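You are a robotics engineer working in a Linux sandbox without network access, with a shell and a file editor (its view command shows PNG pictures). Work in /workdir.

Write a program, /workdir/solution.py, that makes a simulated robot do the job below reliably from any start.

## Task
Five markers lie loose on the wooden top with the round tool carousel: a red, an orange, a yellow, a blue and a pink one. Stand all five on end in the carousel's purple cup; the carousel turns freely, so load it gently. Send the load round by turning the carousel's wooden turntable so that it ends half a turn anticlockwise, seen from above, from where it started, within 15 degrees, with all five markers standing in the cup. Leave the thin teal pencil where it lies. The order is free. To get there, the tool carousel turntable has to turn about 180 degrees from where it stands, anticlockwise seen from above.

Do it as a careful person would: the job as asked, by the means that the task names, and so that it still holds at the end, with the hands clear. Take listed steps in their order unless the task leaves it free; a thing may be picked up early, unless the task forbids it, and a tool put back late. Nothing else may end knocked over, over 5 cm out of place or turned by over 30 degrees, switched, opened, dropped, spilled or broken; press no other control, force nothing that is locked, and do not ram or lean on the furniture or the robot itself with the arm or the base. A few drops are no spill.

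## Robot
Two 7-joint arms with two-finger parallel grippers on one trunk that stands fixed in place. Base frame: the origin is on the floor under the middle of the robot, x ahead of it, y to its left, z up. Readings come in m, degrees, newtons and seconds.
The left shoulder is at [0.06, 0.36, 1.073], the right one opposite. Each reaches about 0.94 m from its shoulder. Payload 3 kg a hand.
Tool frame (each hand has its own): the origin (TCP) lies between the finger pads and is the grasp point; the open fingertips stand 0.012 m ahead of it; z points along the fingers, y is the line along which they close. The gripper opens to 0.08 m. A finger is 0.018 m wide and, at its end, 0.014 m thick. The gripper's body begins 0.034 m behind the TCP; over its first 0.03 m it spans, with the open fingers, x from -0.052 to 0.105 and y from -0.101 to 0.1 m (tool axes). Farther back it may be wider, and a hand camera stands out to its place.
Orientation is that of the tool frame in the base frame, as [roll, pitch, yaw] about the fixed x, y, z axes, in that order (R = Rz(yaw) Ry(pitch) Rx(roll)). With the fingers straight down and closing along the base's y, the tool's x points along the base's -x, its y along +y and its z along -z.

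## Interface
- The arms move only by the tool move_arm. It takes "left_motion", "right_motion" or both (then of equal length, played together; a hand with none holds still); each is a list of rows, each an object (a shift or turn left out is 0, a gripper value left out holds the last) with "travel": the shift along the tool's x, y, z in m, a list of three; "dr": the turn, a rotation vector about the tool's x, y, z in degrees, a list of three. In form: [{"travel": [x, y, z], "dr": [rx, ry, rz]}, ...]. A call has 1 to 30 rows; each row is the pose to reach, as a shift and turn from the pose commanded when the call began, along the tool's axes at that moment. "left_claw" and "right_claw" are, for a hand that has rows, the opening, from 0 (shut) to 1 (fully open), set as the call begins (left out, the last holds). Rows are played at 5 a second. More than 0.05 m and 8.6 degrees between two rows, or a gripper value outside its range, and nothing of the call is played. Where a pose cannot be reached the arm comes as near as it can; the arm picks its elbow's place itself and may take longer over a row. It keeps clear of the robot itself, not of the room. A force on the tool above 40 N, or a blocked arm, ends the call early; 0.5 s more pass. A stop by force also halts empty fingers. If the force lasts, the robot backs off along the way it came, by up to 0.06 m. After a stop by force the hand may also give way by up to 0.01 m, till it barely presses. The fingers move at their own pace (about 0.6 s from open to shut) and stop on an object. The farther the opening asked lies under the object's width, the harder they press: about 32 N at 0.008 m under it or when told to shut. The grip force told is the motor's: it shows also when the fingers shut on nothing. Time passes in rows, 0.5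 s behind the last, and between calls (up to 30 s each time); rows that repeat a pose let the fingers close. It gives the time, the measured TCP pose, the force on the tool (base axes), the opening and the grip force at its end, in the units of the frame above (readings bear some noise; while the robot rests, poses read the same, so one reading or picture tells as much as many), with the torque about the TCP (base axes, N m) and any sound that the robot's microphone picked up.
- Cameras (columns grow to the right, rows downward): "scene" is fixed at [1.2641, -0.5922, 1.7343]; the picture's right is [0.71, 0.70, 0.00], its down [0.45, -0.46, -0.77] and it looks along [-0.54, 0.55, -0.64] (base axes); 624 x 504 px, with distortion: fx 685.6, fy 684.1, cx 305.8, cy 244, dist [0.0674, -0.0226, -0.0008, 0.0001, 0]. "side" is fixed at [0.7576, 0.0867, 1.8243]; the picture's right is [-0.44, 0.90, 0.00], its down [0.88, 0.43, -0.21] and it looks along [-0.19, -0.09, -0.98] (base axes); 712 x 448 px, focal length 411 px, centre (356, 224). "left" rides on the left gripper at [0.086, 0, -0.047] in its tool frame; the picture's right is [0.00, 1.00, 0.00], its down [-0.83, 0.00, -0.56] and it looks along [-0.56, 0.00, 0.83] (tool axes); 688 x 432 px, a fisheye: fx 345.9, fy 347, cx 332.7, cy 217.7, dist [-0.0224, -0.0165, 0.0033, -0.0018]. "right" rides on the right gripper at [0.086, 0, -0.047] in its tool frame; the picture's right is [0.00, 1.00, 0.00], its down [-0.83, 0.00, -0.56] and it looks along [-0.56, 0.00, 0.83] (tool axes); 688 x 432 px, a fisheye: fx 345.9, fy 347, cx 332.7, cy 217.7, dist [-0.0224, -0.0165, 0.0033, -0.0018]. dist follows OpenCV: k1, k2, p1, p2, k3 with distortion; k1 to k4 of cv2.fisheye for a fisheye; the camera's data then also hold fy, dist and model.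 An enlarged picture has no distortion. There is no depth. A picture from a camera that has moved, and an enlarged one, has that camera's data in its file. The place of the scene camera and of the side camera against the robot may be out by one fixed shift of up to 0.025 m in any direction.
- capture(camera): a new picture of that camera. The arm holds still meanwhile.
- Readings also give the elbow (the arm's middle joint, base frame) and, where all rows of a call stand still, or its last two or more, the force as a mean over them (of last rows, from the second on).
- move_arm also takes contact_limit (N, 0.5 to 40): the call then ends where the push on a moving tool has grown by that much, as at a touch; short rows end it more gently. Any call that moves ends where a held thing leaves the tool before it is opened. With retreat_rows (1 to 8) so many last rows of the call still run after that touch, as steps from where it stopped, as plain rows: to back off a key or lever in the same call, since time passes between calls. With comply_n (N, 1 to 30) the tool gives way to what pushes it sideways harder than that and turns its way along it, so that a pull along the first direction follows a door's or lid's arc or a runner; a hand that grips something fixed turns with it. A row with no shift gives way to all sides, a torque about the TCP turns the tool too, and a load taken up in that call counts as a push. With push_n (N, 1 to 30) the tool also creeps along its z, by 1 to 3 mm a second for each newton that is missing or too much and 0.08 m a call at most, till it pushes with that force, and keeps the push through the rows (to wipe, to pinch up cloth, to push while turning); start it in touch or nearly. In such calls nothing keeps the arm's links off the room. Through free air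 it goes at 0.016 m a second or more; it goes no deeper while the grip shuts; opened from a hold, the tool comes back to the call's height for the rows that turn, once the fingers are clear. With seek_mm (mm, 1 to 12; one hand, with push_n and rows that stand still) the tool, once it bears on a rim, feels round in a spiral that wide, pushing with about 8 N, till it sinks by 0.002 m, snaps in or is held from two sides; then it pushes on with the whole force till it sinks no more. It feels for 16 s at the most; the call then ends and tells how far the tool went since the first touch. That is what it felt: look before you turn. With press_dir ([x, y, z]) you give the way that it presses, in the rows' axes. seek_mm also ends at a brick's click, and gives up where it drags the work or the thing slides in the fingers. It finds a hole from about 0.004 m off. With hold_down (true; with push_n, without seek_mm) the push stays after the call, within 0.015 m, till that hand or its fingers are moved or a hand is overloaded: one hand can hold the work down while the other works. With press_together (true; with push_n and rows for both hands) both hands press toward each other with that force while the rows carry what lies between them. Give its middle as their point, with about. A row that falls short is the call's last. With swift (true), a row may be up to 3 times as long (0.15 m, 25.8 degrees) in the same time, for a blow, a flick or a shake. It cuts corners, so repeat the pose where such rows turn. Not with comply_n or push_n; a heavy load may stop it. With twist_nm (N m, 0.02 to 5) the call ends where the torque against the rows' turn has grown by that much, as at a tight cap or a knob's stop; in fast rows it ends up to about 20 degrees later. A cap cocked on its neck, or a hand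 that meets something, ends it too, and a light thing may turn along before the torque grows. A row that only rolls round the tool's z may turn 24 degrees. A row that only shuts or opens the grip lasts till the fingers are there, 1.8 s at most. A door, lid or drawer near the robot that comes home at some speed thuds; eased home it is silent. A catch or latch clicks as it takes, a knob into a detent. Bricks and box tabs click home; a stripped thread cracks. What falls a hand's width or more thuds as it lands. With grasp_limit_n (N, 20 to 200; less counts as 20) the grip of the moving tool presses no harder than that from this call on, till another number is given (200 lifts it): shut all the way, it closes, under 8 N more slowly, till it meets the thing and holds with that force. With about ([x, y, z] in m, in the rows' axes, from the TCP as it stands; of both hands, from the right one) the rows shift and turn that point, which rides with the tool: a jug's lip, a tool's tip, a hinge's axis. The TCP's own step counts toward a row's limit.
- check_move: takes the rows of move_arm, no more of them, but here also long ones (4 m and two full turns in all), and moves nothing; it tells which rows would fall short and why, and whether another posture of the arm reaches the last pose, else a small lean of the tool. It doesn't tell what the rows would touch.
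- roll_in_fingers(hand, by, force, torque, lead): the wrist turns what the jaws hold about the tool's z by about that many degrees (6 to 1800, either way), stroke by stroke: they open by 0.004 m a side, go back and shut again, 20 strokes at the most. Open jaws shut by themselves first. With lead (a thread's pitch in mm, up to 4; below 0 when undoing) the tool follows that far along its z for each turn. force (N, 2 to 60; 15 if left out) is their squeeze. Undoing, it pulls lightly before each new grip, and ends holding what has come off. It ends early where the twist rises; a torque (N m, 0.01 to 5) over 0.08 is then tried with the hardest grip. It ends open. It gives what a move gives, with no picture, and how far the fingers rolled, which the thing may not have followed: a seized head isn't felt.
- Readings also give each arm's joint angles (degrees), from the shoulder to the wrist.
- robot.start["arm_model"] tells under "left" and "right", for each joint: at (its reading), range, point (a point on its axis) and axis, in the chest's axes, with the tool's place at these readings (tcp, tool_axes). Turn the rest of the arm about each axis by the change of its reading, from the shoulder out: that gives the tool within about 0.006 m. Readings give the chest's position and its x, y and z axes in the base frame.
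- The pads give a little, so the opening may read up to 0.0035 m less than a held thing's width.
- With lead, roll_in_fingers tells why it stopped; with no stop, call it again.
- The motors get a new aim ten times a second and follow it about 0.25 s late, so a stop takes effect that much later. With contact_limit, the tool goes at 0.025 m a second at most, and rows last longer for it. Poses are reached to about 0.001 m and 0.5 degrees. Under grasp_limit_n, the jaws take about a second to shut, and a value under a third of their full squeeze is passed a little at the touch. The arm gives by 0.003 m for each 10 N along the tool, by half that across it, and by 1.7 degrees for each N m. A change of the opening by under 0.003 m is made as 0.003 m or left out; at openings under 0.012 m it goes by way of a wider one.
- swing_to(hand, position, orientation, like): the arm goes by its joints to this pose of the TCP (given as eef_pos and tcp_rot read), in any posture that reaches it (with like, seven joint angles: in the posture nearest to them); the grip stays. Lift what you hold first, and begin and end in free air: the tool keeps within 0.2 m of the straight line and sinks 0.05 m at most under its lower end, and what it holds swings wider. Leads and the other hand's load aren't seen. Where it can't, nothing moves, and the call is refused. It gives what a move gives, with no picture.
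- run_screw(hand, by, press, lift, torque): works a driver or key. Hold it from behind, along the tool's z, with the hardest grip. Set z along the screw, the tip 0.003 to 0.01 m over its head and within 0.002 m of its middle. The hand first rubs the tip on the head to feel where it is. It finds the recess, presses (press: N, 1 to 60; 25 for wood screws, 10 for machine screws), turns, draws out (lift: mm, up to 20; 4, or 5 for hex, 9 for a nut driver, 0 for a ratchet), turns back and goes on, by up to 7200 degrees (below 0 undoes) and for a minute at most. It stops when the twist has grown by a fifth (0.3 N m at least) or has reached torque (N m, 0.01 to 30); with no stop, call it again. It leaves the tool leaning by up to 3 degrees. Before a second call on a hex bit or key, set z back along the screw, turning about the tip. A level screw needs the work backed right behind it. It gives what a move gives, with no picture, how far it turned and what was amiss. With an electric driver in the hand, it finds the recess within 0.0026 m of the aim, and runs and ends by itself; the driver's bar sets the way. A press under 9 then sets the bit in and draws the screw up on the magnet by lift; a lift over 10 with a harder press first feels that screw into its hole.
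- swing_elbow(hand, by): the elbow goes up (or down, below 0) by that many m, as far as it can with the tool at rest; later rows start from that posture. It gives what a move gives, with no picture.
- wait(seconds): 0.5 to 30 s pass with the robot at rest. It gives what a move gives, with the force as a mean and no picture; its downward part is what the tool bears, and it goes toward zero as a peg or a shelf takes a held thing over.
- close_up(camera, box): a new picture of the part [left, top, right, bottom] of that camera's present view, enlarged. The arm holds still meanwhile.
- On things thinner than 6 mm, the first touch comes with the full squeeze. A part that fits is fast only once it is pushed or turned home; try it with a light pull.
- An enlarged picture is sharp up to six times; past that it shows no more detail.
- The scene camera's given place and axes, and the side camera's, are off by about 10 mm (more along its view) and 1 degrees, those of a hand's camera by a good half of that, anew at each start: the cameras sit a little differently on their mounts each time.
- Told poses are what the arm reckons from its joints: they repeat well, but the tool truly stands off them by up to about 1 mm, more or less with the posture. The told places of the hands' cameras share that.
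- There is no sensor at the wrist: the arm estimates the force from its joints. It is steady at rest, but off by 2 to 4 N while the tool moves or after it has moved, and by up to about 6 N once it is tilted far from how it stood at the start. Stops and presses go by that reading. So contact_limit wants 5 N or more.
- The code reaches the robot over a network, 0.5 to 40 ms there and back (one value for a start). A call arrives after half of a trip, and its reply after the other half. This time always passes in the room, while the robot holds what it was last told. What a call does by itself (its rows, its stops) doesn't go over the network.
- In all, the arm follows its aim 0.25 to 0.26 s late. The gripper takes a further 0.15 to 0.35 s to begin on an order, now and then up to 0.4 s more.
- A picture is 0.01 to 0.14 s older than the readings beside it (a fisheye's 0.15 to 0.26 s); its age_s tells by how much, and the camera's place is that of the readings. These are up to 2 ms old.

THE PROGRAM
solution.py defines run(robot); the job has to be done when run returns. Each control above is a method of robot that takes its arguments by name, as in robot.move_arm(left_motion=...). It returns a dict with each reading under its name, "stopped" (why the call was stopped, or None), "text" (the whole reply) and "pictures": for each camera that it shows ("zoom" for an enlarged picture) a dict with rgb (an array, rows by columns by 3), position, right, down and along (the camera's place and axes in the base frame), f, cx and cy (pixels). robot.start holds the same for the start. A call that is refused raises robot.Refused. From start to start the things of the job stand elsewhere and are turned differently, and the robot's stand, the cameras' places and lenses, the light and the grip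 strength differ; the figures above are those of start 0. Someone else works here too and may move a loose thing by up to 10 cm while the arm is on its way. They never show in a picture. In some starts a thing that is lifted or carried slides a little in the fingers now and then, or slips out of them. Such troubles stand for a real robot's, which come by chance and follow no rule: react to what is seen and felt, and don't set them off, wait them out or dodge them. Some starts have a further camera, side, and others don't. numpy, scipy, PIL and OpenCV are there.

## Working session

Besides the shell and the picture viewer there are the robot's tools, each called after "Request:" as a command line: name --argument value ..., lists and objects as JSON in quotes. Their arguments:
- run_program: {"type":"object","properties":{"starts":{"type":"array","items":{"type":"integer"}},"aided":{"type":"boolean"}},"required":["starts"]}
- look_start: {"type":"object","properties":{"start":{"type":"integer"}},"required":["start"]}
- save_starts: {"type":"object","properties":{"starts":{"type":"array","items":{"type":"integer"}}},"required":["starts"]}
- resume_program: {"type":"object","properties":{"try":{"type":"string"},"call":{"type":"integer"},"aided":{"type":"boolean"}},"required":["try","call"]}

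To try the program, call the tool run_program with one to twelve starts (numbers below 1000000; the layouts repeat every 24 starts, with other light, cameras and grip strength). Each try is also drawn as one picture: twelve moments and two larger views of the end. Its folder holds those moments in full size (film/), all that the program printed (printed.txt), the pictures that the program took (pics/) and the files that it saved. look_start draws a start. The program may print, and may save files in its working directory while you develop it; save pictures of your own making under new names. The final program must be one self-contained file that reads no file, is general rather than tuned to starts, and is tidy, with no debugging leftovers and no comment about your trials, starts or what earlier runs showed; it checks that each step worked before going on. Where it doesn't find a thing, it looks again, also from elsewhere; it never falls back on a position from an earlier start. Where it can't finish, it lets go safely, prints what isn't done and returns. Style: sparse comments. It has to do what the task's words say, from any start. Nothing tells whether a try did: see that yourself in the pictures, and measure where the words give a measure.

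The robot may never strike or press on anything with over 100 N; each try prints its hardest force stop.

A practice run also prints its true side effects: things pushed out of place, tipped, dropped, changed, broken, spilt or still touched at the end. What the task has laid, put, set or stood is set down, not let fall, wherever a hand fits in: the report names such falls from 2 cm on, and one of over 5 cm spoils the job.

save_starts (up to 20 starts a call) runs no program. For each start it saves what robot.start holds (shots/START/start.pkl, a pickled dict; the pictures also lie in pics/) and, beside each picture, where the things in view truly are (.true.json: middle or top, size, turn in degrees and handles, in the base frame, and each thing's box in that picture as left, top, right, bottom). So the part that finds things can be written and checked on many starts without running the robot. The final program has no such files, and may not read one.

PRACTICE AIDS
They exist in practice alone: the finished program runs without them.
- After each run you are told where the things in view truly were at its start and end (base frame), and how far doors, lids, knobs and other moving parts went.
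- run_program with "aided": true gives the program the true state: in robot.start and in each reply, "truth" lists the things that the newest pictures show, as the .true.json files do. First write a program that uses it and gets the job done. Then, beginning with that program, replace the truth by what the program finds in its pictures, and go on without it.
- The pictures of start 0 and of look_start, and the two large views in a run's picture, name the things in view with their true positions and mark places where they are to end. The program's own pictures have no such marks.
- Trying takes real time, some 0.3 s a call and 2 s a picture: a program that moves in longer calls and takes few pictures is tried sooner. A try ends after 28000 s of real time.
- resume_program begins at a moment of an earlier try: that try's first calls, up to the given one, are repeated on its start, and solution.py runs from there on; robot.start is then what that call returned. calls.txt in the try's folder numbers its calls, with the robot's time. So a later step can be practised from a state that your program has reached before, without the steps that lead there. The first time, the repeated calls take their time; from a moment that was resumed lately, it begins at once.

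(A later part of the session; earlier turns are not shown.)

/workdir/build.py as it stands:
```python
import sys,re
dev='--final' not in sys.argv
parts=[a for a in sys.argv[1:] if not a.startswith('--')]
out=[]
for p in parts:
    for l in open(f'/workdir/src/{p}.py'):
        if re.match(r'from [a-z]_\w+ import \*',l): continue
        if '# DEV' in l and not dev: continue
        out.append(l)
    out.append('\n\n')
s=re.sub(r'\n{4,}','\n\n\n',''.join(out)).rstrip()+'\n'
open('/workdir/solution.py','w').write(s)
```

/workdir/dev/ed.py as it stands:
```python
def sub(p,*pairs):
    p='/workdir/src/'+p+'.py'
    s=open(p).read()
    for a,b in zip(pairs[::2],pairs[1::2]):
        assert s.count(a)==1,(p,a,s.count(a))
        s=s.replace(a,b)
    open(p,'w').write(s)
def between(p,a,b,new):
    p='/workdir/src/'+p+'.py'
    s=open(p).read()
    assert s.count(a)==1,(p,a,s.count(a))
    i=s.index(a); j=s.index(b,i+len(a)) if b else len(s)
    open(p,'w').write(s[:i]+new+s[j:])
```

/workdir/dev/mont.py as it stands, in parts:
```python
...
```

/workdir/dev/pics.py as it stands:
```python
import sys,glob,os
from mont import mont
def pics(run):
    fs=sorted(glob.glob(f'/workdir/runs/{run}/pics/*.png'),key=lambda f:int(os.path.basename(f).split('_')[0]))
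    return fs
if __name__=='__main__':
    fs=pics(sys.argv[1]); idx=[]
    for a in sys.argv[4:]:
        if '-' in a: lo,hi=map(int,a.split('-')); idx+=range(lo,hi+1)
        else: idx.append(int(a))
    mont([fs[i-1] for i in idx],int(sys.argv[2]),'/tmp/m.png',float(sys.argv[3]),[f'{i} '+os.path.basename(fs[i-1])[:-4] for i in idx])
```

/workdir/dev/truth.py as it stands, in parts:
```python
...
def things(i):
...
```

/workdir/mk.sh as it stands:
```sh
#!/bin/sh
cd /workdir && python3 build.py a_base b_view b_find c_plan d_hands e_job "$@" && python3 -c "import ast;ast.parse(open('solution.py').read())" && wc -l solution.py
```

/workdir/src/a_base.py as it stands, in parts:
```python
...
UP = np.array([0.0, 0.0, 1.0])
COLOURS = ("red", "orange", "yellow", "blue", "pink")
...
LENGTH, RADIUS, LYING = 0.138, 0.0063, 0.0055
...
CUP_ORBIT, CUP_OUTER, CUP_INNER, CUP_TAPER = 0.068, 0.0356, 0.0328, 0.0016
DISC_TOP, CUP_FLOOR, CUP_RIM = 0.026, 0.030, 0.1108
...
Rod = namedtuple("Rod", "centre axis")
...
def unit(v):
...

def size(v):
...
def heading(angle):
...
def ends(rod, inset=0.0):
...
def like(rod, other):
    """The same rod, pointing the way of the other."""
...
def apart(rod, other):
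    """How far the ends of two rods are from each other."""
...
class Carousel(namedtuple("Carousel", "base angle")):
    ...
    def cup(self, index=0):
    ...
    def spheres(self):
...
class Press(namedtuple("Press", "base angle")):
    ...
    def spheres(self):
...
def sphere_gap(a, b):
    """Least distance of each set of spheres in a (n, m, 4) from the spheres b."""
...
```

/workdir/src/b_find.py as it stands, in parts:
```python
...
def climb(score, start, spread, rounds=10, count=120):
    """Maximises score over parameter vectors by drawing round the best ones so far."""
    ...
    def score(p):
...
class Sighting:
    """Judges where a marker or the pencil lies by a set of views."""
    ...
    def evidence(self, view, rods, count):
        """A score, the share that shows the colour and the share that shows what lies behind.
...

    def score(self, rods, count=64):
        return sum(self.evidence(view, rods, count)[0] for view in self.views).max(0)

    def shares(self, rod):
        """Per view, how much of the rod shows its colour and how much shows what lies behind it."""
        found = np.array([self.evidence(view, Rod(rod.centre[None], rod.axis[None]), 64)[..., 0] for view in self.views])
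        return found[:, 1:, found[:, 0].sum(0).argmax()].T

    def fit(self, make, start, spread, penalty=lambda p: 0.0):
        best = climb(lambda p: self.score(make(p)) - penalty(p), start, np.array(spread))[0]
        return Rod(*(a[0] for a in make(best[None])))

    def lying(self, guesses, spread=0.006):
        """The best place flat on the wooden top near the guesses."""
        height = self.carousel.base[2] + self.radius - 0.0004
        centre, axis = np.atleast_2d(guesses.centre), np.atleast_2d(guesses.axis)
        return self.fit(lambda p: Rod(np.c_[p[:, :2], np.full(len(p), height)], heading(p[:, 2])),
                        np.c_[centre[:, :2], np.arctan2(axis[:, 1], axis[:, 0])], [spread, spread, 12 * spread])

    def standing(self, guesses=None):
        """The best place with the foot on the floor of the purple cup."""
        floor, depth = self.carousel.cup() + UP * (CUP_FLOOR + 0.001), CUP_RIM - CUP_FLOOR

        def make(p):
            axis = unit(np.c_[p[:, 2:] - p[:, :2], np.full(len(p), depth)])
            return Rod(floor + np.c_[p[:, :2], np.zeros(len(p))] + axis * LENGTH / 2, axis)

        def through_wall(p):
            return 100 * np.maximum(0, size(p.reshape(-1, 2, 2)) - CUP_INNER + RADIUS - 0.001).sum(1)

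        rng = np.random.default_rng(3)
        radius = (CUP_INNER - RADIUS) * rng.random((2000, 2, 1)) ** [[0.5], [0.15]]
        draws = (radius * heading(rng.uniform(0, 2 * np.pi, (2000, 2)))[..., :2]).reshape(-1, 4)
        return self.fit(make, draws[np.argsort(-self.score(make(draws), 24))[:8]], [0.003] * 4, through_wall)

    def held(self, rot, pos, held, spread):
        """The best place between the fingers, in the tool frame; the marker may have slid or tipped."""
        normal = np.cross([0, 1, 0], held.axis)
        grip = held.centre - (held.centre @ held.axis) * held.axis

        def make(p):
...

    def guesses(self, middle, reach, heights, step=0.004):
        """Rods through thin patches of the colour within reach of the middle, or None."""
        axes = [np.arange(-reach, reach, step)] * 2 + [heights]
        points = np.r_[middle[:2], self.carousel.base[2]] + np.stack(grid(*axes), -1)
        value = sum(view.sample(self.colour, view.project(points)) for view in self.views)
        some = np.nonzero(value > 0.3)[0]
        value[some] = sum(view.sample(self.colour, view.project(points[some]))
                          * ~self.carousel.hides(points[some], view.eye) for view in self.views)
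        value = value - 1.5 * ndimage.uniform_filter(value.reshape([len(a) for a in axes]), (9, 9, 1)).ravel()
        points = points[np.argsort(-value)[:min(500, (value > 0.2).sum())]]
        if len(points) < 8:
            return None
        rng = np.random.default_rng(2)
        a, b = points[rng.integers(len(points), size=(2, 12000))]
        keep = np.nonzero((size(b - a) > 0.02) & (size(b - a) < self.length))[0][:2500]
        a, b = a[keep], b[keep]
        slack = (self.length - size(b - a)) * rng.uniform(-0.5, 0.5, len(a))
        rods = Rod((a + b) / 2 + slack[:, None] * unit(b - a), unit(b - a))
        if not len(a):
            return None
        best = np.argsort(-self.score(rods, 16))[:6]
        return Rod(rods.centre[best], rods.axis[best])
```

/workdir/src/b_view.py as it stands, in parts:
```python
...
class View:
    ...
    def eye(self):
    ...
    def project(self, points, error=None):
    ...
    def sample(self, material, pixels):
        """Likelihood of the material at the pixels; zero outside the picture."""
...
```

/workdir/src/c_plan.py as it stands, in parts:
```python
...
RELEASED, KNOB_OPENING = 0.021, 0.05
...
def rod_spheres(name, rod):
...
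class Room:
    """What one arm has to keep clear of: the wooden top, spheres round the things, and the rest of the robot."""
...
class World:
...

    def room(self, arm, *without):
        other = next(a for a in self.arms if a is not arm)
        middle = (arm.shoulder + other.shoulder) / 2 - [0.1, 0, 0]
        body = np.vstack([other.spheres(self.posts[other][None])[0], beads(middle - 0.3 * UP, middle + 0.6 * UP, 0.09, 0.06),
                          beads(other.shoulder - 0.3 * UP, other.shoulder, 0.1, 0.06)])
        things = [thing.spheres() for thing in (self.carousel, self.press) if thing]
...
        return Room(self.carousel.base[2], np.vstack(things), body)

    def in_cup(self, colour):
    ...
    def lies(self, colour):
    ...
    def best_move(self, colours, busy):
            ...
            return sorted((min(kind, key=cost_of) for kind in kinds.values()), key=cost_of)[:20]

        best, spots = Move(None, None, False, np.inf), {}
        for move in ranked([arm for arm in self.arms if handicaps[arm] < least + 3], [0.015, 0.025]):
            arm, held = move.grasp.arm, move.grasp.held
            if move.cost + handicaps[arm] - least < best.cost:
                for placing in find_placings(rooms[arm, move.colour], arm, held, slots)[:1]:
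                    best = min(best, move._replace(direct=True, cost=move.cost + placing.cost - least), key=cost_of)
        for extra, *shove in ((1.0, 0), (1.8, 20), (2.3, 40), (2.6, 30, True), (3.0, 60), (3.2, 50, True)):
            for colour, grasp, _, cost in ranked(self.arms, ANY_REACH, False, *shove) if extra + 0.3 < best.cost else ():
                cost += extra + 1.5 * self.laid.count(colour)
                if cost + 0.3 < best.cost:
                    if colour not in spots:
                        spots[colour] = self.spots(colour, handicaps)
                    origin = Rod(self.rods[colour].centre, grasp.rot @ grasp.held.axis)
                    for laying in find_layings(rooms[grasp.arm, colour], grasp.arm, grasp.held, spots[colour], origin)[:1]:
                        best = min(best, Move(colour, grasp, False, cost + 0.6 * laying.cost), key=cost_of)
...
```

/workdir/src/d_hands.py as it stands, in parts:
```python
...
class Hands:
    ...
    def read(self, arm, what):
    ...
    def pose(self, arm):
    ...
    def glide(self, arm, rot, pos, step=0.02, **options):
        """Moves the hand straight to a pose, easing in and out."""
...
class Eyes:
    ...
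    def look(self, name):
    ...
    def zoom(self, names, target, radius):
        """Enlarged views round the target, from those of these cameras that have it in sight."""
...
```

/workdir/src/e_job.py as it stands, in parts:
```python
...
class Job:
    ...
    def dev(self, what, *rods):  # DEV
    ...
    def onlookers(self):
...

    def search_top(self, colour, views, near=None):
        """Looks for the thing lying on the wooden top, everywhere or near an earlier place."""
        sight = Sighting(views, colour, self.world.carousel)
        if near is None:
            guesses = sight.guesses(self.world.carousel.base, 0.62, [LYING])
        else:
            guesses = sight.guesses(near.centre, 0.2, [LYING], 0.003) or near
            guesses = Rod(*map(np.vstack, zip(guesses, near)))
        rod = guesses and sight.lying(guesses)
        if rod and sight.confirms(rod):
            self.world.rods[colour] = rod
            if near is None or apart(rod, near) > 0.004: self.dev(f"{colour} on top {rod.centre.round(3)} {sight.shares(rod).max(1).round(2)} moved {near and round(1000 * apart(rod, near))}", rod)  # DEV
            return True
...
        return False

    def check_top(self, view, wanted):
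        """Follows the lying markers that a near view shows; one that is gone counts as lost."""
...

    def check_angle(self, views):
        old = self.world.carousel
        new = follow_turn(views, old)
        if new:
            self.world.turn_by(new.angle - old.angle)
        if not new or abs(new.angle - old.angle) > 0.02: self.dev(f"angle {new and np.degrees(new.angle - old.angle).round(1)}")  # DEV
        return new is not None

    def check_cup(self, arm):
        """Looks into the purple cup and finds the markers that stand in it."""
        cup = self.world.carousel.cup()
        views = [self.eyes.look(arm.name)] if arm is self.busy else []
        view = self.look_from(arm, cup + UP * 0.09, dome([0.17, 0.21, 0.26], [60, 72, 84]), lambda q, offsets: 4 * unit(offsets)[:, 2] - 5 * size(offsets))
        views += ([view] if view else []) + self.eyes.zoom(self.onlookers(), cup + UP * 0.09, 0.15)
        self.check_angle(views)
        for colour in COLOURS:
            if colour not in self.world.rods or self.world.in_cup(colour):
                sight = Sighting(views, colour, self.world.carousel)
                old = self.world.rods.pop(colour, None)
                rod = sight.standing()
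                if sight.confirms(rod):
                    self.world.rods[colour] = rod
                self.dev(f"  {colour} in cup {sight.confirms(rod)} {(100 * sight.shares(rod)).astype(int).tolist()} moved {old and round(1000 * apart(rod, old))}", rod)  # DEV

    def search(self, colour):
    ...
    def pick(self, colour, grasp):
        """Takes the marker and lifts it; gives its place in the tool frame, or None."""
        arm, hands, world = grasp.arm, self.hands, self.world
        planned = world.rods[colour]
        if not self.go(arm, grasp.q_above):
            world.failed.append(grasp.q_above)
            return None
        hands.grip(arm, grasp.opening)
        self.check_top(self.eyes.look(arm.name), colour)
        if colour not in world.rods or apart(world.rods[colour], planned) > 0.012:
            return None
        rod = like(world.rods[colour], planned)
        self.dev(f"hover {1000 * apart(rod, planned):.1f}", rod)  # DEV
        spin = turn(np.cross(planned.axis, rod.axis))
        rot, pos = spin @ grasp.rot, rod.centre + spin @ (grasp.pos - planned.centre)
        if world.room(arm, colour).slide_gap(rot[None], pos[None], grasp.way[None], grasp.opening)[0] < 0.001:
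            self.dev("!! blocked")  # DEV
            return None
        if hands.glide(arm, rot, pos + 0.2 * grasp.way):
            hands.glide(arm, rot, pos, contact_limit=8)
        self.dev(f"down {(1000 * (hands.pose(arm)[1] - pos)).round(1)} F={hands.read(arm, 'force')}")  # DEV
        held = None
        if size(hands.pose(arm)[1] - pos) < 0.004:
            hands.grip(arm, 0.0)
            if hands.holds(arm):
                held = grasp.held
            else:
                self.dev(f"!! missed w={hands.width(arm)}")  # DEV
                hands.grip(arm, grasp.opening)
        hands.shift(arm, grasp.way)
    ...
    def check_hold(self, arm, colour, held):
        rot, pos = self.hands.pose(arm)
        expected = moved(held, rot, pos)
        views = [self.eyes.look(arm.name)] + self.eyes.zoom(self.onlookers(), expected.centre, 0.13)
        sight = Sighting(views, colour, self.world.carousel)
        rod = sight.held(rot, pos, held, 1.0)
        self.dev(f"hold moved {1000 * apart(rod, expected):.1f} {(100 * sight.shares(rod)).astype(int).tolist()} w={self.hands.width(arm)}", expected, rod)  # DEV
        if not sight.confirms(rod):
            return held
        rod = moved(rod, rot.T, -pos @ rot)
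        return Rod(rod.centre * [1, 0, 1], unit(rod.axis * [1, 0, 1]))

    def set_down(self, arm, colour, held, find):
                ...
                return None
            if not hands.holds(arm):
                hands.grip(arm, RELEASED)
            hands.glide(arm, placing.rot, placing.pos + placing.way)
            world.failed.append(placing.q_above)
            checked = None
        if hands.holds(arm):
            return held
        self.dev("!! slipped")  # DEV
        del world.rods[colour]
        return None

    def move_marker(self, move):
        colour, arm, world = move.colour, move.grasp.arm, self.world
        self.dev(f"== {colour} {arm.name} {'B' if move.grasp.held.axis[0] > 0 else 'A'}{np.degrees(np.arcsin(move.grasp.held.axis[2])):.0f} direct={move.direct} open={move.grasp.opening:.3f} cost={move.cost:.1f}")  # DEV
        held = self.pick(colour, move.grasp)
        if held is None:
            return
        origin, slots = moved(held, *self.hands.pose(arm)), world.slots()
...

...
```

```bash
cd /workdir/dev; export OMP_NUM_THREADS=1 OPENBLAS_NUM_THREADS=1; python3 - <<'E'
from ed import *
sub('c_plan','(3.2, 50, True))','(3.2, 45, True))')
between('b_find','    def score(self','    def guesses(self','''    def score(self, rods, count=64):
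        rods = Rod(*map(np.atleast_2d, rods))
        return sum(self.evidence(view, rods, count)[0] for view in self.views).max(0)

    def shares(self, rod):
        """Per view, how much of the rod shows its colour and how much shows what lies behind it."""
        found = np.array([self.evidence(view, Rod(rod.centre[None], rod.axis[None]), 64)[..., 0] for view in self.views])
        return found[:, 1:, found[:, 0].sum(0).argmax()].T

    def confirms(self, rod):
        colour, behind = self.shares(rod)
        return colour.max() > 0.2 and colour.sum() > 110 * self.radius * behind.sum()

    def tips(self, rod):
        """Per view, how well the upper end of the rod shows its colour."""
        rod = like(rod, Rod(None, UP))
        points = rod.centre + np.linspace(LENGTH / 2 - 0.011, LENGTH / 2 - 0.002, 4)[:, None] * rod.axis
        points = points[:, None] + np.vstack([np.eye(3), -np.eye(3)]) * 0.003
        return np.array([view.sample(self.colour, view.project(points)).mean() for view in self.views])

    def fit(self, make, start, spread, penalty=lambda p: 0.0):
        best = climb(lambda p: self.score(make(p)) - penalty(p), start, np.array(spread))[0]
        return Rod(*(a[0] for a in make(best[None])))

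    def lying(self, guesses, leash=np.inf):
        """The best place flat on the wooden top near the guesses, within the leash of the first."""
        height = self.carousel.base[2] + self.radius - 0.0002
        centre, axis = map(np.atleast_2d, guesses)
        start = np.c_[centre[:, :2], np.arctan2(axis[:, 1], axis[:, 0])]
        return self.fit(lambda p: Rod(np.c_[p[:, :2], np.full(len(p), height)], heading(p[:, 2])), start,
                        [0.006, 0.006, 0.07], lambda p: 50 * np.maximum(0, size((p - start[0]) * [1, 1, 0.07]) - leash))

    def standing(self, cup):
        """The best place with the foot on the floor of the cup."""
        floor, depth = cup + UP * (CUP_FLOOR + 0.001), CUP_RIM - CUP_FLOOR

        def make(p):
            axis = unit(np.c_[p[:, 2:] - p[:, :2], np.full(len(p), depth)])
            return Rod(floor + np.c_[p[:, :2], np.zeros(len(p))] + axis * LENGTH / 2, axis)

        def through_wall(p):
            return 100 * np.maximum(0, size(p.reshape(-1, 2, 2)) - CUP_INNER + RADIUS - 0.001).sum(1)

        rng = np.random.default_rng(3)
        radius = (CUP_INNER - RADIUS) * rng.random((2000, 2, 1)) ** [[0.5], [0.15]]
        draws = (radius * heading(rng.uniform(0, 2 * np.pi, (2000, 2)))[..., :2]).reshape(-1, 4)
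        return self.fit(make, draws[np.argsort(-self.score(make(draws), 24))[:8]], [0.003] * 4, through_wall)

    def held(self, rot, pos, held):
        """The best place between the fingers; the marker may have slid or tipped there."""
        normal = np.cross([0, 1, 0], held.axis)
        grip = held.centre - (held.centre @ held.axis) * held.axis

        def make(p):
            axis = unit(held.axis * np.cos(p[:, 2:3]) + normal * np.sin(p[:, 2:3]) + p[:, 4:] * [0, 1, 0])
            centre = grip + normal * p[:, 1:2] + p[:, 3:4] * [0, 1, 0] + axis * (held.centre @ held.axis + p[:, :1])
            return Rod(pos + centre @ rot.T, axis @ rot.T)

        def penalty(p):
            return 0.05 * size(p / scale)

        scale = np.array([0.02, 0.004, 0.3, 0.002, 0.02])
        draws = np.random.default_rng(4).normal(size=(1500, 5)) * scale * np.linspace(0, 1.5, 1500)[:, None]
        return self.fit(make, draws[np.argsort(penalty(draws) - self.score(make(draws), 24))[:8]],
                        [0.003, 0.001, 0.03, 0.001, 0.008], penalty)

    def free(self, guesses):
        """The best place in any attitude near the guesses."""
        def make(p):
            return Rod(p[:, :3], unit(p[:, 3:]))

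        def through_top(p):
            return 100 * np.maximum(0, self.carousel.base[2] + LYING - np.minimum(*ends(make(p)))[:, 2])

        return self.fit(make, np.hstack(guesses), [0.005] * 3 + [0.06] * 3, through_top)

''')
between('e_job','    def search_top(self','    def check_angle','''    def search_top(self, colour, views):
        """Looks for the thing lying on the wooden top, where it may rest on another."""
        world = self.world
        sight = Sighting(views, colour, world.carousel)
        guesses = sight.guesses(world.carousel.base, 0.62, [LYING])
        rod = guesses and sight.lying(guesses)
        if not rod or not sight.confirms(rod):
            self.dev(f"!! {colour} not on top {rod and rod.centre.round(3)} {rod and (100 * sight.shares(rod)).astype(int).tolist()}")  # DEV
            return False
        if colour != "pencil" and sphere_gap(rod_spheres(colour, rod)[None], world.things(colour))[0] < -0.003:
            rod = sight.free(rod)
        world.rods[colour] = rod
        self.dev(f"{colour} on top {rod.centre.round(3)} {sight.shares(rod).max(1).round(2)}", rod)  # DEV
        return True

    def follow(self, arm, wanted):
        """Checks the loose things that the hand's camera shows; a marker that is gone counts as lost."""
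        world, view = self.world, self.eyes.look(arm.name)
        for colour, old in list(world.rods.items()):
            sight = Sighting([view], colour, world.carousel)
            if colour == wanted and not world.lies(colour):
                sight.views += self.eyes.zoom(self.onlookers(), old.centre, 0.13)
                same = new = sight.free(old)
            elif world.lies(colour) and (colour == wanted or size(view.eye - old.centre) < 0.33
                                         and sight.shares(old).sum() > 0.4):
                same = sight.lying(old, 0.009)
                new = sight.lying(sight.guesses(old.centre, 0.2, [LYING], 0.003) or old)
            else:
                continue
            if sight.score(new) > sight.score(same) + 0.12 and sight.confirms(new):
                world.rods[colour] = new
                self.dev(f"!! {colour} moved {1000 * apart(new, old):.0f} {sight.score(new).round(2)} {sight.score(same).round(2)}", new)  # DEV
            elif sight.confirms(same):
                if colour == wanted:
                    slide = 0.5 * world.lies(colour) * (old.centre - same.centre) @ same.axis
                    world.rods[colour] = Rod(same.centre + slide * same.axis, same.axis)
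            elif colour == wanted or colour != "pencil" and sight.shares(same)[1, 0] > 0.4:
                self.dev(f"!! {colour} gone {sight.shares(same).T.round(2)}")  # DEV
                del world.rods[colour]

''')
sub('e_job','''                rod = sight.standing()
                if sight.confirms(rod):
                    self.world.rods[colour] = rod
                self.dev(f"  {colour} in cup {sight.confirms(rod)} {(100 * sight.shares(rod)).astype(int).tolist()} moved {old and round(1000 * apart(rod, old))}", rod)  # DEV
''','''                rod = sight.standing(self.world.carousel.cup())
                if (sight.tips(rod) > 0.35).sum() > 1:
                    self.world.rods[colour] = rod
                if not old or colour not in self.world.rods or apart(rod, old) > 0.015: self.dev(f"  {colour} in cup {colour in self.world.rods} {(100 * sight.tips(rod)).astype(int).tolist()} moved {old and round(1000 * apart(rod, old))}", rod)  # DEV
''','''        self.check_angle(views)
        for colour in COLOURS:
            if colour not in self.world.rods or''','''        self.check_angle(views)
        self.dev(f"cup {len(views)}")  # DEV
        for colour in COLOURS:
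            if colour not in self.world.rods or''','sight.held(rot, pos, held, 1.0)','sight.held(rot, pos, held)',
'''        if hands.glide(arm, rot, pos + 0.2 * grasp.way):
            hands.glide(arm, rot, pos, contact_limit=8)
''','''        if hands.glide(arm, rot, pos - grasp.drawn + 0.2 * grasp.way):
            if hands.glide(arm, rot, pos - grasp.drawn, contact_limit=8) and grasp.drawn.any():
                hands.glide(arm, rot, pos, contact_limit=8)
''','''        self.dev("!! slipped")  # DEV
''','''        self.dev("!! slipped")  # DEV
        hands.grip(arm, RELEASED)
''',
'''        self.dev(f"down {(1000 * (hands.pose(arm)[1] - pos)).round(1)} F={hands.read(arm, 'force')}")  # DEV
''','',"open={move.grasp.opening:.3f}","open={move.grasp.opening:.3f} drag={size(move.grasp.drawn):.2f}")
s=open('/workdir/src/e_job.py').read().replace('self.check_top(self.eyes.look(arm.name), colour)','self.follow(arm, colour)')
open('/workdir/src/e_job.py','w').write(s)
sub('c_plan','''        things = [thing.spheres() for thing in (self.carousel, self.press) if thing]
        things += [rod_spheres(name, rod) for name, rod in self.rods.items() if name not in without]
        return Room(self.carousel.base[2], np.vstack(things), body)
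''','''        return Room(self.carousel.base[2], self.things(*without), body)
''','''    def room(self, arm, *without):''','''    def things(self, *without):
        return np.vstack([thing.spheres() for thing in (self.carousel, self.press) if thing]
                         + [rod_spheres(name, rod) for name, rod in self.rods.items() if name not in without])

    def room(self, arm, *without):''')
sub('e_job','''        self.follow(arm, colour)

    def load''','''        if colour in world.rods:
            self.follow(arm, colour)

    def load''')
E
cd ..; ./mk.sh
```

```text
1580 solution.py
```

Request:
run_program --starts '[2,3,11,22]' --aided true

```text
start 2: the program ran to its end; ended at 150 s after 97 calls; force stops 0; side effects: marker is still touched; picture: runs/010_start2/film.png
truly, at the start (base frame, m): marker middle [0.837, -0.132, 0.856], turned 167.0 degrees; empty carousel cup top [0.602, -0.06, 0.88], turned 0.0 degrees; marker middle [0.803, -0.033, 0.856], turned 167.0 degrees; marker middle [0.812, 0.01, 0.856], turned 180.0 degrees; marker middle [0.81, 0.106, 0.856], turned -102.0 degrees; marker middle [0.921, 0.163, 0.856], turned -22.0 degrees; tool carousel turntable middle [0.603, 0.009, 0.892], turned to 0.0 degrees (shut 0.0, open 360.0); eyelet press lever middle [0.759, 0.314, 1.143], turned to -0.0 degrees (shut 0.0, open 80.0); eyelet press ram middle [0.72, 0.35, 0.968], slid to -0.0 (shut -0.001, open 0.036); leather tag middle [0.61, 0.475, 0.851], turned -91.0 degrees; leather tag middle [0.675, 0.475, 0.851], turned -92.0 degrees; leather tag middle [0.74, 0.476, 0.851], turned -92.0 degrees
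truly, at the end (base frame, m): marker middle [0.618, -0.042, 0.949], turned 48.0 degrees; empty carousel cup top [0.602, -0.06, 0.88], turned 0.0 degrees; marker middle [0.819, -0.086, 0.921], turned -127.0 degrees; marker middle [0.812, 0.01, 0.856], turned 180.0 degrees; marker middle [0.81, 0.106, 0.856], turned -102.0 degrees; marker middle [1.002, 0.128, 0.856], turned -81.0 degrees; tool carousel turntable middle [0.603, 0.009, 0.892], turned to 0.0 degrees (shut 0.0, open 360.0); colored pencil middle [1.002, 0.05, 0.853], turned 180.0 degrees; tracing drawer middle [0.955, -0.04, 0.738], slid to 0.0 (shut 0.0, open 0.256); tool carousel middle [0.602, 0.008, 0.857], turned 0.0 degrees; prints drawer middle [0.955, -0.04, 0.624], slid to 0.0 (shut 0.0, open 0.256); teaspoon middle [1.03, 0.26, 0.857], turned 180.0 degrees; eyelet press lever middle [0.759, 0.314, 1.143], turned to -0.0 degrees (shut 0.0, open 80.0); eyelet press ram middle [0.72, 0.35, 0.968], slid to -0.0 (shut -0.001, open 0.036); reds drawer middle [0.505, -0.04, 0.738], slid to 0.0 (shut 0.0, open 0.256); stir stick middle [1.03, 0.35, 0.852], turned 180.0 degrees
truly, parts that move: tool carousel turntable turns from 0 (shut) to 360 (open) degrees: 0 at the start, 0 to 0 on the way, 0 at the end; eyelet press lever turns from 0 (shut) to 80 (open) degrees: -0 at the start, -0 to -0 on the way, -0 at the end; eyelet press ram slides from -1 (shut) to 36 (open) mm: -0 at the start, -0 to -0 on the way, -0 at the end; reds drawer slides from 0 (shut) to 256 (open) mm: 0 at the start, 0 to 0 on the way, 0 at the end; yellows drawer slides from 0 (shut) to 256 (open) mm: 0 at the start, 0 to 0 on the way, 0 at the end; tracing drawer slides from 0 (shut) to 256 (open) mm: 0 at the start, 0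 to 0 on the way, 0 at the end; prints drawer slides from 0 (shut) to 256 (open) mm: 0 at the start, 0 to 0 on the way, 0 at the end
Stopped: there is no place to put the orange marker down
Not done: the orange marker does not stand in the cup; the yellow marker does not stand in the cup; the blue marker does not stand in the cup; the pink marker does not stand in the cup; the carousel is 180 degrees short of half a turn

start 3: the program ran to its end; ended at 362 s after 236 calls; force stops 1, the hardest at 40 N; side effects: none; picture: runs/010_start3/film.png
truly, at the start (base frame, m): marker middle [0.831, -0.187, 0.856], turned -171.0 degrees; empty carousel cup top [0.597, -0.11, 0.88], turned 0.0 degrees; marker middle [0.899, -0.113, 0.856], turned -155.0 degrees; marker middle [0.895, -0.034, 0.856], turned 9.0 degrees; marker middle [0.871, 0.04, 0.856], turned -174.0 degrees; marker middle [0.786, 0.11, 0.856], turned -18.0 degrees; tool carousel turntable middle [0.598, -0.041, 0.892], turned to 0.0 degrees (shut 0.0, open 360.0); eyelet press lever middle [0.759, 0.264, 1.143], turned to -0.0 degrees (shut 0.0, open 80.0); eyelet press ram middle [0.72, 0.3, 0.968], slid to -0.0 (shut -0.001, open 0.036); leather tag middle [0.61, 0.425, 0.851], turned -91.0 degrees; leather tag middle [0.675, 0.425, 0.851], turned -92.0 degrees
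truly, at the end (base frame, m): marker middle [0.58, 0.009, 0.949], turned -135.0 degrees; empty carousel cup top [0.596, 0.026, 0.88], turned -180.0 degrees; marker middle [0.576, 0.038, 0.949], turned 152.0 degrees; marker middle [0.608, 0.005, 0.949], turned 84.0 degrees; marker middle [0.601, 0.049, 0.949], turned 96.0 degrees; marker middle [0.618, 0.019, 0.949], turned 159.0 degrees; tool carousel turntable middle [0.596, -0.043, 0.892], turned to 180.4 degrees (shut 0.0, open 360.0); eyelet press lever middle [0.759, 0.264, 1.143], turned to -0.0 degrees (shut 0.0, open 80.0); eyelet press ram middle [0.72, 0.3, 0.968], slid to -0.0 (shut -0.001, open 0.036)
truly, parts that move: tool carousel turntable turns from 0 (shut) to 360 (open) degrees: 0 at the start, -0.4 to 180.4 on the way, 180.4 at the end; eyelet press lever turns from 0 (shut) to 80 (open) degrees: -0 at the start, -0 to -0 on the way, -0 at the end; eyelet press ram slides from -1 (shut) to 36 (open) mm: -0 at the start, -0 to -0 on the way, -0 at the end; reds drawer slides from 0 (shut) to 256 (open) mm: 0 at the start, 0 to 0 on the way, 0 at the end; yellows drawer slides from 0 (shut) to 256 (open) mm: 0 at the start, 0 to 0 on the way, 0 at the end; tracing drawer slides from 0 (shut) to 256 (open) mm: 0 at the start, 0 to 0 on the way, 0 at the end; prints drawer slides from 0 (shut) to 256 (open) mm: 0 at the start, 0 to 0 on the way, 0 at the end; stencils drawer slides from 0 (shut) to 256 (open) mm: 0 at the start, 0 to 0 on the way, 0 at the end
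Done.

start 11: the program ran to its end; ended at 545 s after 368 calls; force stops 1, the hardest at 40 N; side effects: none; picture: runs/010_start11/film.png
truly, at the start (base frame, m): marker middle [0.602, 0.101, 0.856], turned 170.0 degrees; empty carousel cup top [0.901, 0.01, 0.88], turned -180.0 degrees; marker middle [0.647, 0.001, 0.856], turned 15.0 degrees; marker middle [0.68, -0.064, 0.856], turned -173.0 degrees; marker middle [0.575, -0.147, 0.856], turned 171.0 degrees; marker middle [0.719, -0.209, 0.856], turned 40.0 degrees; tool carousel turntable middle [0.9, -0.059, 0.892], turned to 0.0 degrees (shut 0.0, open 360.0); eyelet press lever middle [0.742, -0.364, 1.143], turned to -0.0 degrees (shut 0.0, open 80.0); teaspoon middle [0.47, -0.31, 0.857], turned 0.0 degrees; eyelet press ram middle [0.78, -0.4, 0.968], slid to -0.0 (shut -0.001, open 0.036); colored pencil middle [0.501, -0.1, 0.853], turned 0.0 degrees; stir stick middle [0.47, -0.4, 0.852], turned 0.0 degrees; paint cup middle [0.44, -0.51, 0.89], turned 0.0 degrees; leather tag middle [0.76, -0.526, 0.851], turned 88.0 degrees; mixing cup middle [0.44, -0.61, 0.89], turned 0.0 degrees
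truly, at the end (base frame, m): marker middle [0.902, -0.147, 0.946], turned 148.0 degrees; empty carousel cup top [0.903, -0.126, 0.88], turned 2.0 degrees; marker middle [0.914, -0.144, 0.947], turned 152.0 degrees; marker middle [0.914, -0.131, 0.941], turned 164.0 degrees; marker middle [0.917, -0.113, 0.944], turned -88.0 degrees; marker middle [0.901, -0.102, 0.949], turned -122.0 degrees; tool carousel turntable middle [0.901, -0.057, 0.892], turned to 181.8 degrees (shut 0.0, open 360.0); eyelet press lever middle [0.742, -0.364, 1.143], turned to -0.0 degrees (shut 0.0, open 80.0)
truly, parts that move: tool carousel turntable turns from 0 (shut) to 360 (open) degrees: 0 at the start, -3.2 to 181.8 on the way, 181.8 at the end; eyelet press lever turns from 0 (shut) to 80 (open) degrees: -0 at the start, -0 to -0 on the way, -0 at the end; eyelet press ram slides from -1 (shut) to 36 (open) mm: -0 at the start, -0 to -0 on the way, -0 at the end; reds drawer slides from 0 (shut) to 256 (open) mm: 0 at the start, 0 to 0 on the way, 0 at the end; tracing drawer slides from 0 (shut) to 256 (open) mm: 0 at the start, 0 to 0 on the way, 0 at the end; prints drawer slides from 0 (shut) to 256 (open) mm: 0 at the start, 0 to 0 on the way, 0 at the end; stencils drawer slides from 0 (shut) to 256 (open) mm: 0 at the start, 0 to 0 on the way, 0 at the end; yellows drawer slides from 0 (shut) to 256 (open) mm: 0 at the start, 0 to 0 on the way, 0 at the end
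Done.

start 22: the program ran to its end; ended at 371 s after 242 calls; force stops 0; side effects: none; picture: runs/010_start22/film.png
truly, at the start (base frame, m): marker middle [0.521, 0.081, 0.856], turned -132.0 degrees; empty carousel cup top [0.865, 0.01, 0.88], turned -180.0 degrees; marker middle [0.688, 0.011, 0.856], turned -5.0 degrees; marker middle [0.622, -0.093, 0.856], turned -12.0 degrees; marker middle [0.613, -0.155, 0.856], turned -12.0 degrees; marker middle [0.732, -0.185, 0.856], turned 75.0 degrees; tool carousel turntable middle [0.864, -0.059, 0.892], turned to 0.0 degrees (shut 0.0, open 360.0); eyelet press lever middle [0.742, -0.364, 1.143], turned to -0.0 degrees (shut 0.0, open 80.0); teaspoon middle [0.47, -0.31, 0.857], turned 0.0 degrees; stir stick middle [0.47, -0.4, 0.852], turned 0.0 degrees; eyelet press ram middle [0.78, -0.4, 0.968], slid to -0.0 (shut -0.001, open 0.036); colored pencil middle [0.465, -0.1, 0.853], turned 0.0 degrees; paint cup middle [0.44, -0.51, 0.89], turned 0.0 degrees; mixing cup middle [0.44, -0.61, 0.89], turned 0.0 degrees; leather tag middle [0.76, -0.526, 0.851], turned 88.0 degrees; tracing drawer middle [0.545, -0.01, 0.738], slid to 0.0 (shut 0.0, open 0.256)
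truly, at the end (base frame, m): marker middle [0.869, -0.106, 0.949], turned -156.0 degrees; empty carousel cup top [0.867, -0.125, 0.88], turned 0.0 degrees; marker middle [0.89, -0.122, 0.949], turned -161.0 degrees; marker middle [0.854, -0.108, 0.947], turned -90.0 degrees; marker middle [0.848, -0.13, 0.946], turned -25.0 degrees; marker middle [0.878, -0.14, 0.945], turned -59.0 degrees; tool carousel turntable middle [0.867, -0.057, 0.892], turned to 179.9 degrees (shut 0.0, open 360.0); eyelet press lever middle [0.742, -0.364, 1.143], turned to -0.0 degrees (shut 0.0, open 80.0)
truly, parts that move: tool carousel turntable turns from 0 (shut) to 360 (open) degrees: 0 at the start, -0.8 to 179.9 on the way, 179.9 at the end; eyelet press lever turns from 0 (shut) to 80 (open) degrees: -0 at the start, -0 to -0 on the way, -0 at the end; eyelet press ram slides from -1 (shut) to 36 (open) mm: -0 at the start, -0 to -0 on the way, -0 at the end; tracing drawer slides from 0 (shut) to 256 (open) mm: 0 at the start, 0 to 0 on the way, 0 at the end; reds drawer slides from 0 (shut) to 256 (open) mm: 0 at the start, 0 to 0 on the way, 0 at the end; prints drawer slides from 0 (shut) to 256 (open) mm: 0 at the start, 0 to 0 on the way, 0 at the end; stencils drawer slides from 0 (shut) to 256 (open) mm: 0 at the start, 0 to 0 on the way, 0 at the end
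Done.
```

```bash
cd /workdir; cat > dev/lg.sh <<'E'
#!/bin/sh
sed -e 's/stop=stopped[^:]*: /stop=/' -e 's/; the commanded.*err=/ err=/' -e 's/ lean 90//g' /workdir/runs/$1/dev.txt | cut -c1-200
E
chmod +x dev/lg.sh; dev/lg.sh 010_start2 | uniq -c -f2 | cut -c7-; echo; dev/lg.sh 010_start3 | grep -B3 -A2 '!!'; echo;  dev/lg.sh 010_start11 | grep -B2 -A1 '!!'
```

```text
1 [0.6023 0.0074 0.8495] [0.732 0.349 0.85 ] 0.66 {'scene': [14.4, 19.3, -7.0], 'right': [-1.6, 0.8, -13.5], 'left': [1.5, -2.9, -0.9], 'side': [-1.8, 23.2, -4.8]}
1 [45 18] red on top [ 0.838 -0.134  0.855] [0.66 0.43]  err [1, -2, -1]
1 [45 18] orange on top [ 0.802 -0.034  0.855] [0.63 0.43]  err [-1, -1, -1]
1 [45 18] yellow on top [0.814 0.009 0.855] [0.54 0.49]  err [2, -1, -1]
1 [45 18] blue on top [0.813 0.106 0.855] [0.7  0.27]  err [3, 0, -1]
1 [45 18] pink on top [0.925 0.164 0.855] [0.77 0.06]  err [4, 1, -1]
1 [45 18] pencil on top [1.015 0.048 0.853] [0.72 0.89]  err [94, -115, -3]
1 [45 18] == pink left A9 direct=True open=0.032 drag=0.00 cost=2.3 
1 [67 19] hover 3.0  err [2, -1, -1]
1 [74 19] place 0.3 [ 15.  16. 101.] of 41 
1    !! l t=75.2 stop=the held thing left the tool err=[ 3.6 -0.5 -1.8] 1.5 F=[0.4, -0.5, -0.4] w=0.0
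1 [75 19] !! slipped 
1 [85 24] pink on top [1.006 0.129 0.855] [0.75 0.04]  err [4, 1, -1]
1 [85 24] == red right B9 direct=True open=0.032 drag=0.00 cost=1.1 
1 [98 25] hover 2.9  err [0, 0, -1]
1 [104 25] place 0.1 [ 16.  16. 101.] of 56 
1 [109 29] hold moved 3.0 [[44, 6, 58, 73], [6, 5, 16, 4]] w=0.0114  err [0, 0, 1] lean 7 err [1, -1, -2] lean 7
1 [109 29] place 0.1 [ 16.  16. 101.] of 56 
1 [127 34] cup 5 
1 [127 34] == orange right A26 direct=False open=0.080 drag=0.00 cost=5.3 
1 [140 35] hover 2.3  err [-1, 0, -1]
1 [147 35] place 1.9 [232. -15.   5.] of 2 
1 [150 39] hold moved 16.6 [[14, 16, 21, 44], [31, 8, 4, 2]] w=0.0106  err [15, 10, 4] err [7, 5, -2] lean 84

[42 18] pencil on top [ 1.01  -0.     0.853] [0.62 0.87]  err [115, 34, -3]
[42 18] == red right B36 direct=True open=0.032 drag=0.00 cost=0.6 
[60 19] hover 2.0  err [0, -1, -1]
   !! r t=63.5 stop=the force on the tool passed its limit at 40 N (the readings are from after the stop) err=[-0.4  0.6  1. ] 0.1 F=[-0.5, 2.8, -0.7] w=0.0322
[67 19] place 0.0 [ 16.  17. 101.] of 54 
[70 23] hold moved 2.2 [[66, 16, 33, 61], [5, 7, 7, 3]] w=0.0118  err [0, 0, 1] lean 7 err [-1, 2, 0] lean 7
--
[123 38]   orange in cup True [89, 89, 0, 72, 0] moved 33  err [-3, -13, -4] lean 20
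[123 38] == yellow right A26 direct=False open=0.080 drag=0.06 cost=4.6 
[133 39] hover 2.8  err [2, 2, -1]
   !! r t=138.6 stop=the force on the tool changed by as much as was asked err=[-21.5  33.1   1. ] 0.2 F=[2.2, 0.3, -0.7] w=0.08
[140 40] !! yellow moved 22 [0.47] [0.15]  err [0, 3, -1]
[140 40] == yellow right B45 direct=False open=0.080 drag=0.04 cost=4.5 
[150 41] hover 3.7  err [2, 0, -1]
   !! r t=154.6 stop=the force on the tool changed by as much as was asked err=[-9.7 13.7  1.1] 0.2 F=[0.8, -0.8, 2.6] w=0.0798
[156 42] == yellow right B45 direct=False open=0.080 drag=0.04 cost=4.9 
[162 43] hover 0.8  err [2, 0, -1]
   !! r t=166.8 stop=the force on the tool changed by as much as was asked err=[-20.5  25.2   1. ] 0.1 F=[2.5, -0.5, 3.3] w=0.0797
[168 44] == yellow right B45 direct=False open=0.080 drag=0.04 cost=5.6 
[174 45] hover 0.4  err [1, 0, -1]
   !! r t=178.9 stop=the force on the tool changed by as much as was asked err=[-22.2  28.6   0.9] 0.3 F=[-3.1, -2.0, 6.8] w=0.08
[180 46] == yellow right B45 direct=False open=0.080 drag=0.04 cost=6.4 
[186 47] hover 0.6  err [2, 0, -1]
   !! r t=190.4 stop=the force on the tool changed by as much as was asked err=[-21.1  25.1   0.9] 0.1 F=[0.3, -0.2, 2.9] w=0.0798
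[192 48] == yellow right B45 direct=False open=0.080 drag=0.04 cost=7.2 
[198 49] hover 0.1  err [2, 0, -1]
   !! r t=202.1 stop=the force on the tool changed by as much as was asked err=[-18.6  20.6   1. ] 0.2 F=[-10.1, -11.4, 12.5] w=0.08
[203 50] == yellow right B18 direct=True open=0.032 drag=0.00 cost=1.5 
[215 51] hover 0.7  err [1, -1, -1]

[177 50] place 4.2 [ 11.  20. 101.] of 7 
[182 54] hold moved 1.7 [[29, 68, 43, 49], [21, 9, 18, 9]] w=0.0117  err [0, 0, 2] lean 9 err [1, 0, 1] lean 9
   !! l t=189.8 stop=the force on the tool changed by as much as was asked err=[-0.4  0.5 18.8] 0.2 F=[1.8, 0.1, -0.7] w=0.0117
[192 54] place 4.8 [-22.   7. 101.] of 8 
[193 58] hold moved 1.7 [[31, 60, 26, 52], [20, 13, 27, 15]] w=0.0117  err [0, -1, 2] lean 7 err [1, 0, 2] lean 7
   !! l t=200.3 stop=the force on the tool changed by as much as was asked err=[ 0.1  0.3 28.5] 0.3 F=[1.7, 1.3, -0.5] w=0.0117
[202 58] place 4.1 [ 11.  20. 101.] of 7 
[204 62] hold moved 2.1 [[27, 68, 42, 49], [23, 8, 19, 8]] w=0.0117  err [0, 0, 2] lean 9 err [2, 1, 1] lean 9
   !! l t=211.2 stop=the force on the tool changed by as much as was asked err=[-0.1  0.1 16.5] 0.3 F=[1.1, -1.1, -0.3] w=0.0118
[213 62] place 4.9 [-16. -16. 101.] of 8 
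[218 66] hold moved 4.0 [[13, 72, 0, 13], [41, 7, 2, 8]] w=0.0118  err [1, 0, 1] lean 9 err [2, 0, 4] lean 10
[218 66] place 5.0 [-16. -16. 101.] of 8 
   !! l t=226.4 stop=the force on the tool changed by as much as was asked err=[-0.4 -0.4 30.8] 0.5 F=[0.2, 0.6, 1.4] w=0.0118
[228 66] place 4.9 [-21.   3. 100.] of 8 
[231 70] hold moved 1.6 [[25, 71, 8, 28], [26, 7, 7, 22]] w=0.0118  err [1, 1, 4] lean 15 err [2, 1, 3] lean 15
   !! l t=238.3 stop=the force on the tool changed by as much as was asked err=[-0.4 -0.2 23.2] 0.2 F=[-1.7, 1.3, 1.8] w=0.0118
[240 70] place 4.2 [-19.  -8. 100.] of 10 
[242 74] hold moved 0.5 [[11, 73, 19, 17], [41, 5, 13, 11]] w=0.0118  err [2, 0, 3] lean 15 err [2, 1, 3] lean 15
   !! l t=248.7 stop=the force on the tool changed by as much as was asked err=[-0.2 -0.5 32.7] 0.3 F=[0.0, 1.6, 2.7] w=0.0118
[250 74] place 0.3 [-307. -128.    5.] of 12 
[261 78] hold moved 8.2 [[39, 58, 29, 0], [19, 9, 20, 1]] w=0.0118  err [-1, -3, -1] err [-2, -1, 5] lean 89
[261 78] place 0.3 [-307. -128.    5.] of 12 
   !! l t=266.7 stop=the force on the tool changed by as much as was asked err=[0.3 0.1 5.4] 0.0 F=[-2.2, 0.0, 1.4] w=0.0117
[270 79] == yellow left B45 direct=True open=0.032 drag=0.00 cost=0.2 
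--
[284 80] place 4.8 [-22.   7. 101.] of 12 
[290 84] hold moved 2.4 [[52, 67, 32, 54], [11, 10, 30, 13]] w=0.0118  err [1, 0, 1] lean 7 err [2, 0, 0] lean 7
   !! l t=297.3 stop=the force on the tool changed by as much as was asked err=[ 0.3 -0.1 19.8] 0.5 F=[0.9, 0.4, -0.9] w=0.0118
[299 84] place 4.7 [-19.   3.  98.] of 14 
--
[305 88] place 4.8 [-21.   3. 100.] of 14 
[308 92] hold moved 0.6 [[44, 69, 0, 26], [23, 9, 2, 22]] w=0.0118  err [2, 1, 1] lean 15 err [2, 1, 1] lean 15
   !! l t=315.4 stop=the force on the tool changed by as much as was asked err=[ 0.5  0.3 18.1] 0.3 F=[0.1, 1.5, -0.2] w=0.0118
[317 92] place 4.9 [-13. -11.  96.] of 14 
[319 96] hold moved 3.2 [[36, 73, 2, 1], [27, 5, 11, 5]] w=0.0118  err [2, 0, 2] lean 24 err [2, 1, 0] lean 23
[319 96] place 4.8 [-13. -11.  96.] of 23 
   !! l t=327.9 stop=the force on the tool changed by as much as was asked err=[ 0.7  1.4 10.2] 0.8 F=[0.0, 3.6, 2.5] w=0.0118
[330 96] place 4.6 [-19.   3.  98.] of 23 
--
[351 105] == pink right A0 direct=False open=0.032 drag=0.00 cost=1.3 
[372 107] hover 1.3  err [-1, 0, -1]
[378 107] !! slipped 
[388 112] pink on top [ 0.718 -0.209  0.855] [0.7  0.12]  err [-1, -1, -1]
```

```bash
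cd /workdir; for r in 009_start8 009_start0 010_start2 010_start3 010_start11 010_start22; do echo -n "$r: "; grep -E '== [a-z]+ (left|right) [AB]|slipped|hold moved|missed' runs/$r/dev.txt | sed -E 's/.*== (..)[a-z]* (.)[a-z]* ([AB][-0-9]+) direct=(.).*/|\1 \2\3\4/; s/.*hold moved ([0-9]+).*w=0.0([0-9]+).*/\1,w\2/; s/.*slipped/SLIP/; s/.*missed.*/MISS/' | tr '\n' ' '; echo; done; grep -v capture runs/010_start3/calls.txt | sed -n 20,34p; grep -n -i 'force\|stop' runs/010_start11/calls.txt | head
```

```text
009_start8: |or rB45T 4,w122 |re rB45T 4,w122 |ye rA27T 3,w12 |bl rB18T 2,w12 |pi lA27T 2,w12 
009_start0: |re rB18T 4,w118 |bl lA18T |bl lA0T SLIP  |ye rB9T 2,w118 |or rA0F |bl lA6F |pi lA12F 3,w118 |pi rB45T 3,w106 |bl rA18F 4,w118 |bl lB45T 4,w118 |or rA0F 3,w118 |or rB45T 5,w102 
010_start2: |pi lA9T SLIP  |re rB9T 3,w114 |or rA26F 16,w106 
010_start3: |re rB36T 2,w118 |or rA9T 3,w106 |ye rA26F |ye rB45F |ye rB45F |ye rB45F |ye rB45F |ye rB45F |ye rB18T 2,w115 |bl rA18T 2,w117 |pi lA0T 2,w115 
010_start11: |bl rB45T 4,w118 |or lB45T 2,w118 |re lB36T 1,w118 |ye lB36T 1,w117 1,w117 2,w117 4,w118 1,w118 0,w118 8,w118 |ye lB45T 2,w118 5,w118 0,w118 3,w118 21,w118 |pi rA0F SLIP  |pi rA0F 1,w115 |pi lB45T 3,w118 
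010_start22: |re lB45T 1,w121 |ye lB45T 2,w121 |or lB45T 3,w112 |bl lB36T 6,w102 |pi rB0F 2,w121 |pi lB45T SLIP  |pi lB45T 5,w116 
31 41.5 s swing_to
33 43.6 s close_up
34 43.7 s close_up
35 55.7 s swing_to
36 58.1 s swing_to
37 60.0 s move_arm
39 62.2 s move_arm
40 63.5 s move_arm
41 65.2 s move_arm
42 66.6 s move_arm
43 68.7 s swing_to
44 70.5 s swing_to
46 70.8 s close_up
47 70.9 s close_up
48 71.0 s close_up
```

```bash
cd /workdir/dev; python3 pics.py 010_start11 5 0.55 44-48 50-54 55-58 49; cp /tmp/m.png /tmp/m1.png; ./lg.sh 010_start11 | grep -n -E '==|cup' | head -30
```

```text
8:[38 18] == blue right B45 direct=True open=0.032 drag=0.00 cost=0.2 
13:[86 28] cup 5 
14:[86 28] == orange left B45 direct=True open=0.032 drag=0.00 cost=0.3 
18:[125 39] cup 5 
19:[125 39] == red left B36 direct=True open=0.032 drag=0.00 cost=0.0 
23:[163 49] cup 5 
24:[163 49] == yellow left B36 direct=True open=0.032 drag=0.00 cost=0.0 
49:[270 79] == yellow left B45 direct=True open=0.032 drag=0.00 cost=0.2 
67:[351 105] cup 5 
68:[351 105]   red in cup True [0, 97, 96, 81, 48] moved 20  err [0, 0, -2] lean 23
69:[351 105]   orange in cup True [92, 96, 25, 95, 97] moved 23  err [-1, 1, -1] lean 23
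70:[351 105]   blue in cup True [92, 99, 99, 99, 94] moved 27  err [1, -1, -2] lean 22
71:[351 105] == pink right A0 direct=False open=0.032 drag=0.00 cost=1.3 
75:[388 112] == pink right A0 direct=False open=0.032 drag=0.00 cost=2.8 
79:[422 118] == pink left B45 direct=True open=0.032 drag=0.00 cost=0.4 
84:[459 129] cup 5 
85:[459 129]   pink in cup True [96, 94, 99, 97, 59] moved 15  err [-1, 1, -1] lean 11
86:[459 129] == stroke right 66 of 162 z=[ 0.79 -0.35 -0.5 ] 
89:[488 134] == stroke right 64 of 99 z=[ 0.79 -0.35 -0.5 ] 
92:[510 138] == stroke right 39 of 39 z=[ 0.71  0.   -0.71] 
95:[533 147] cup 5 
```

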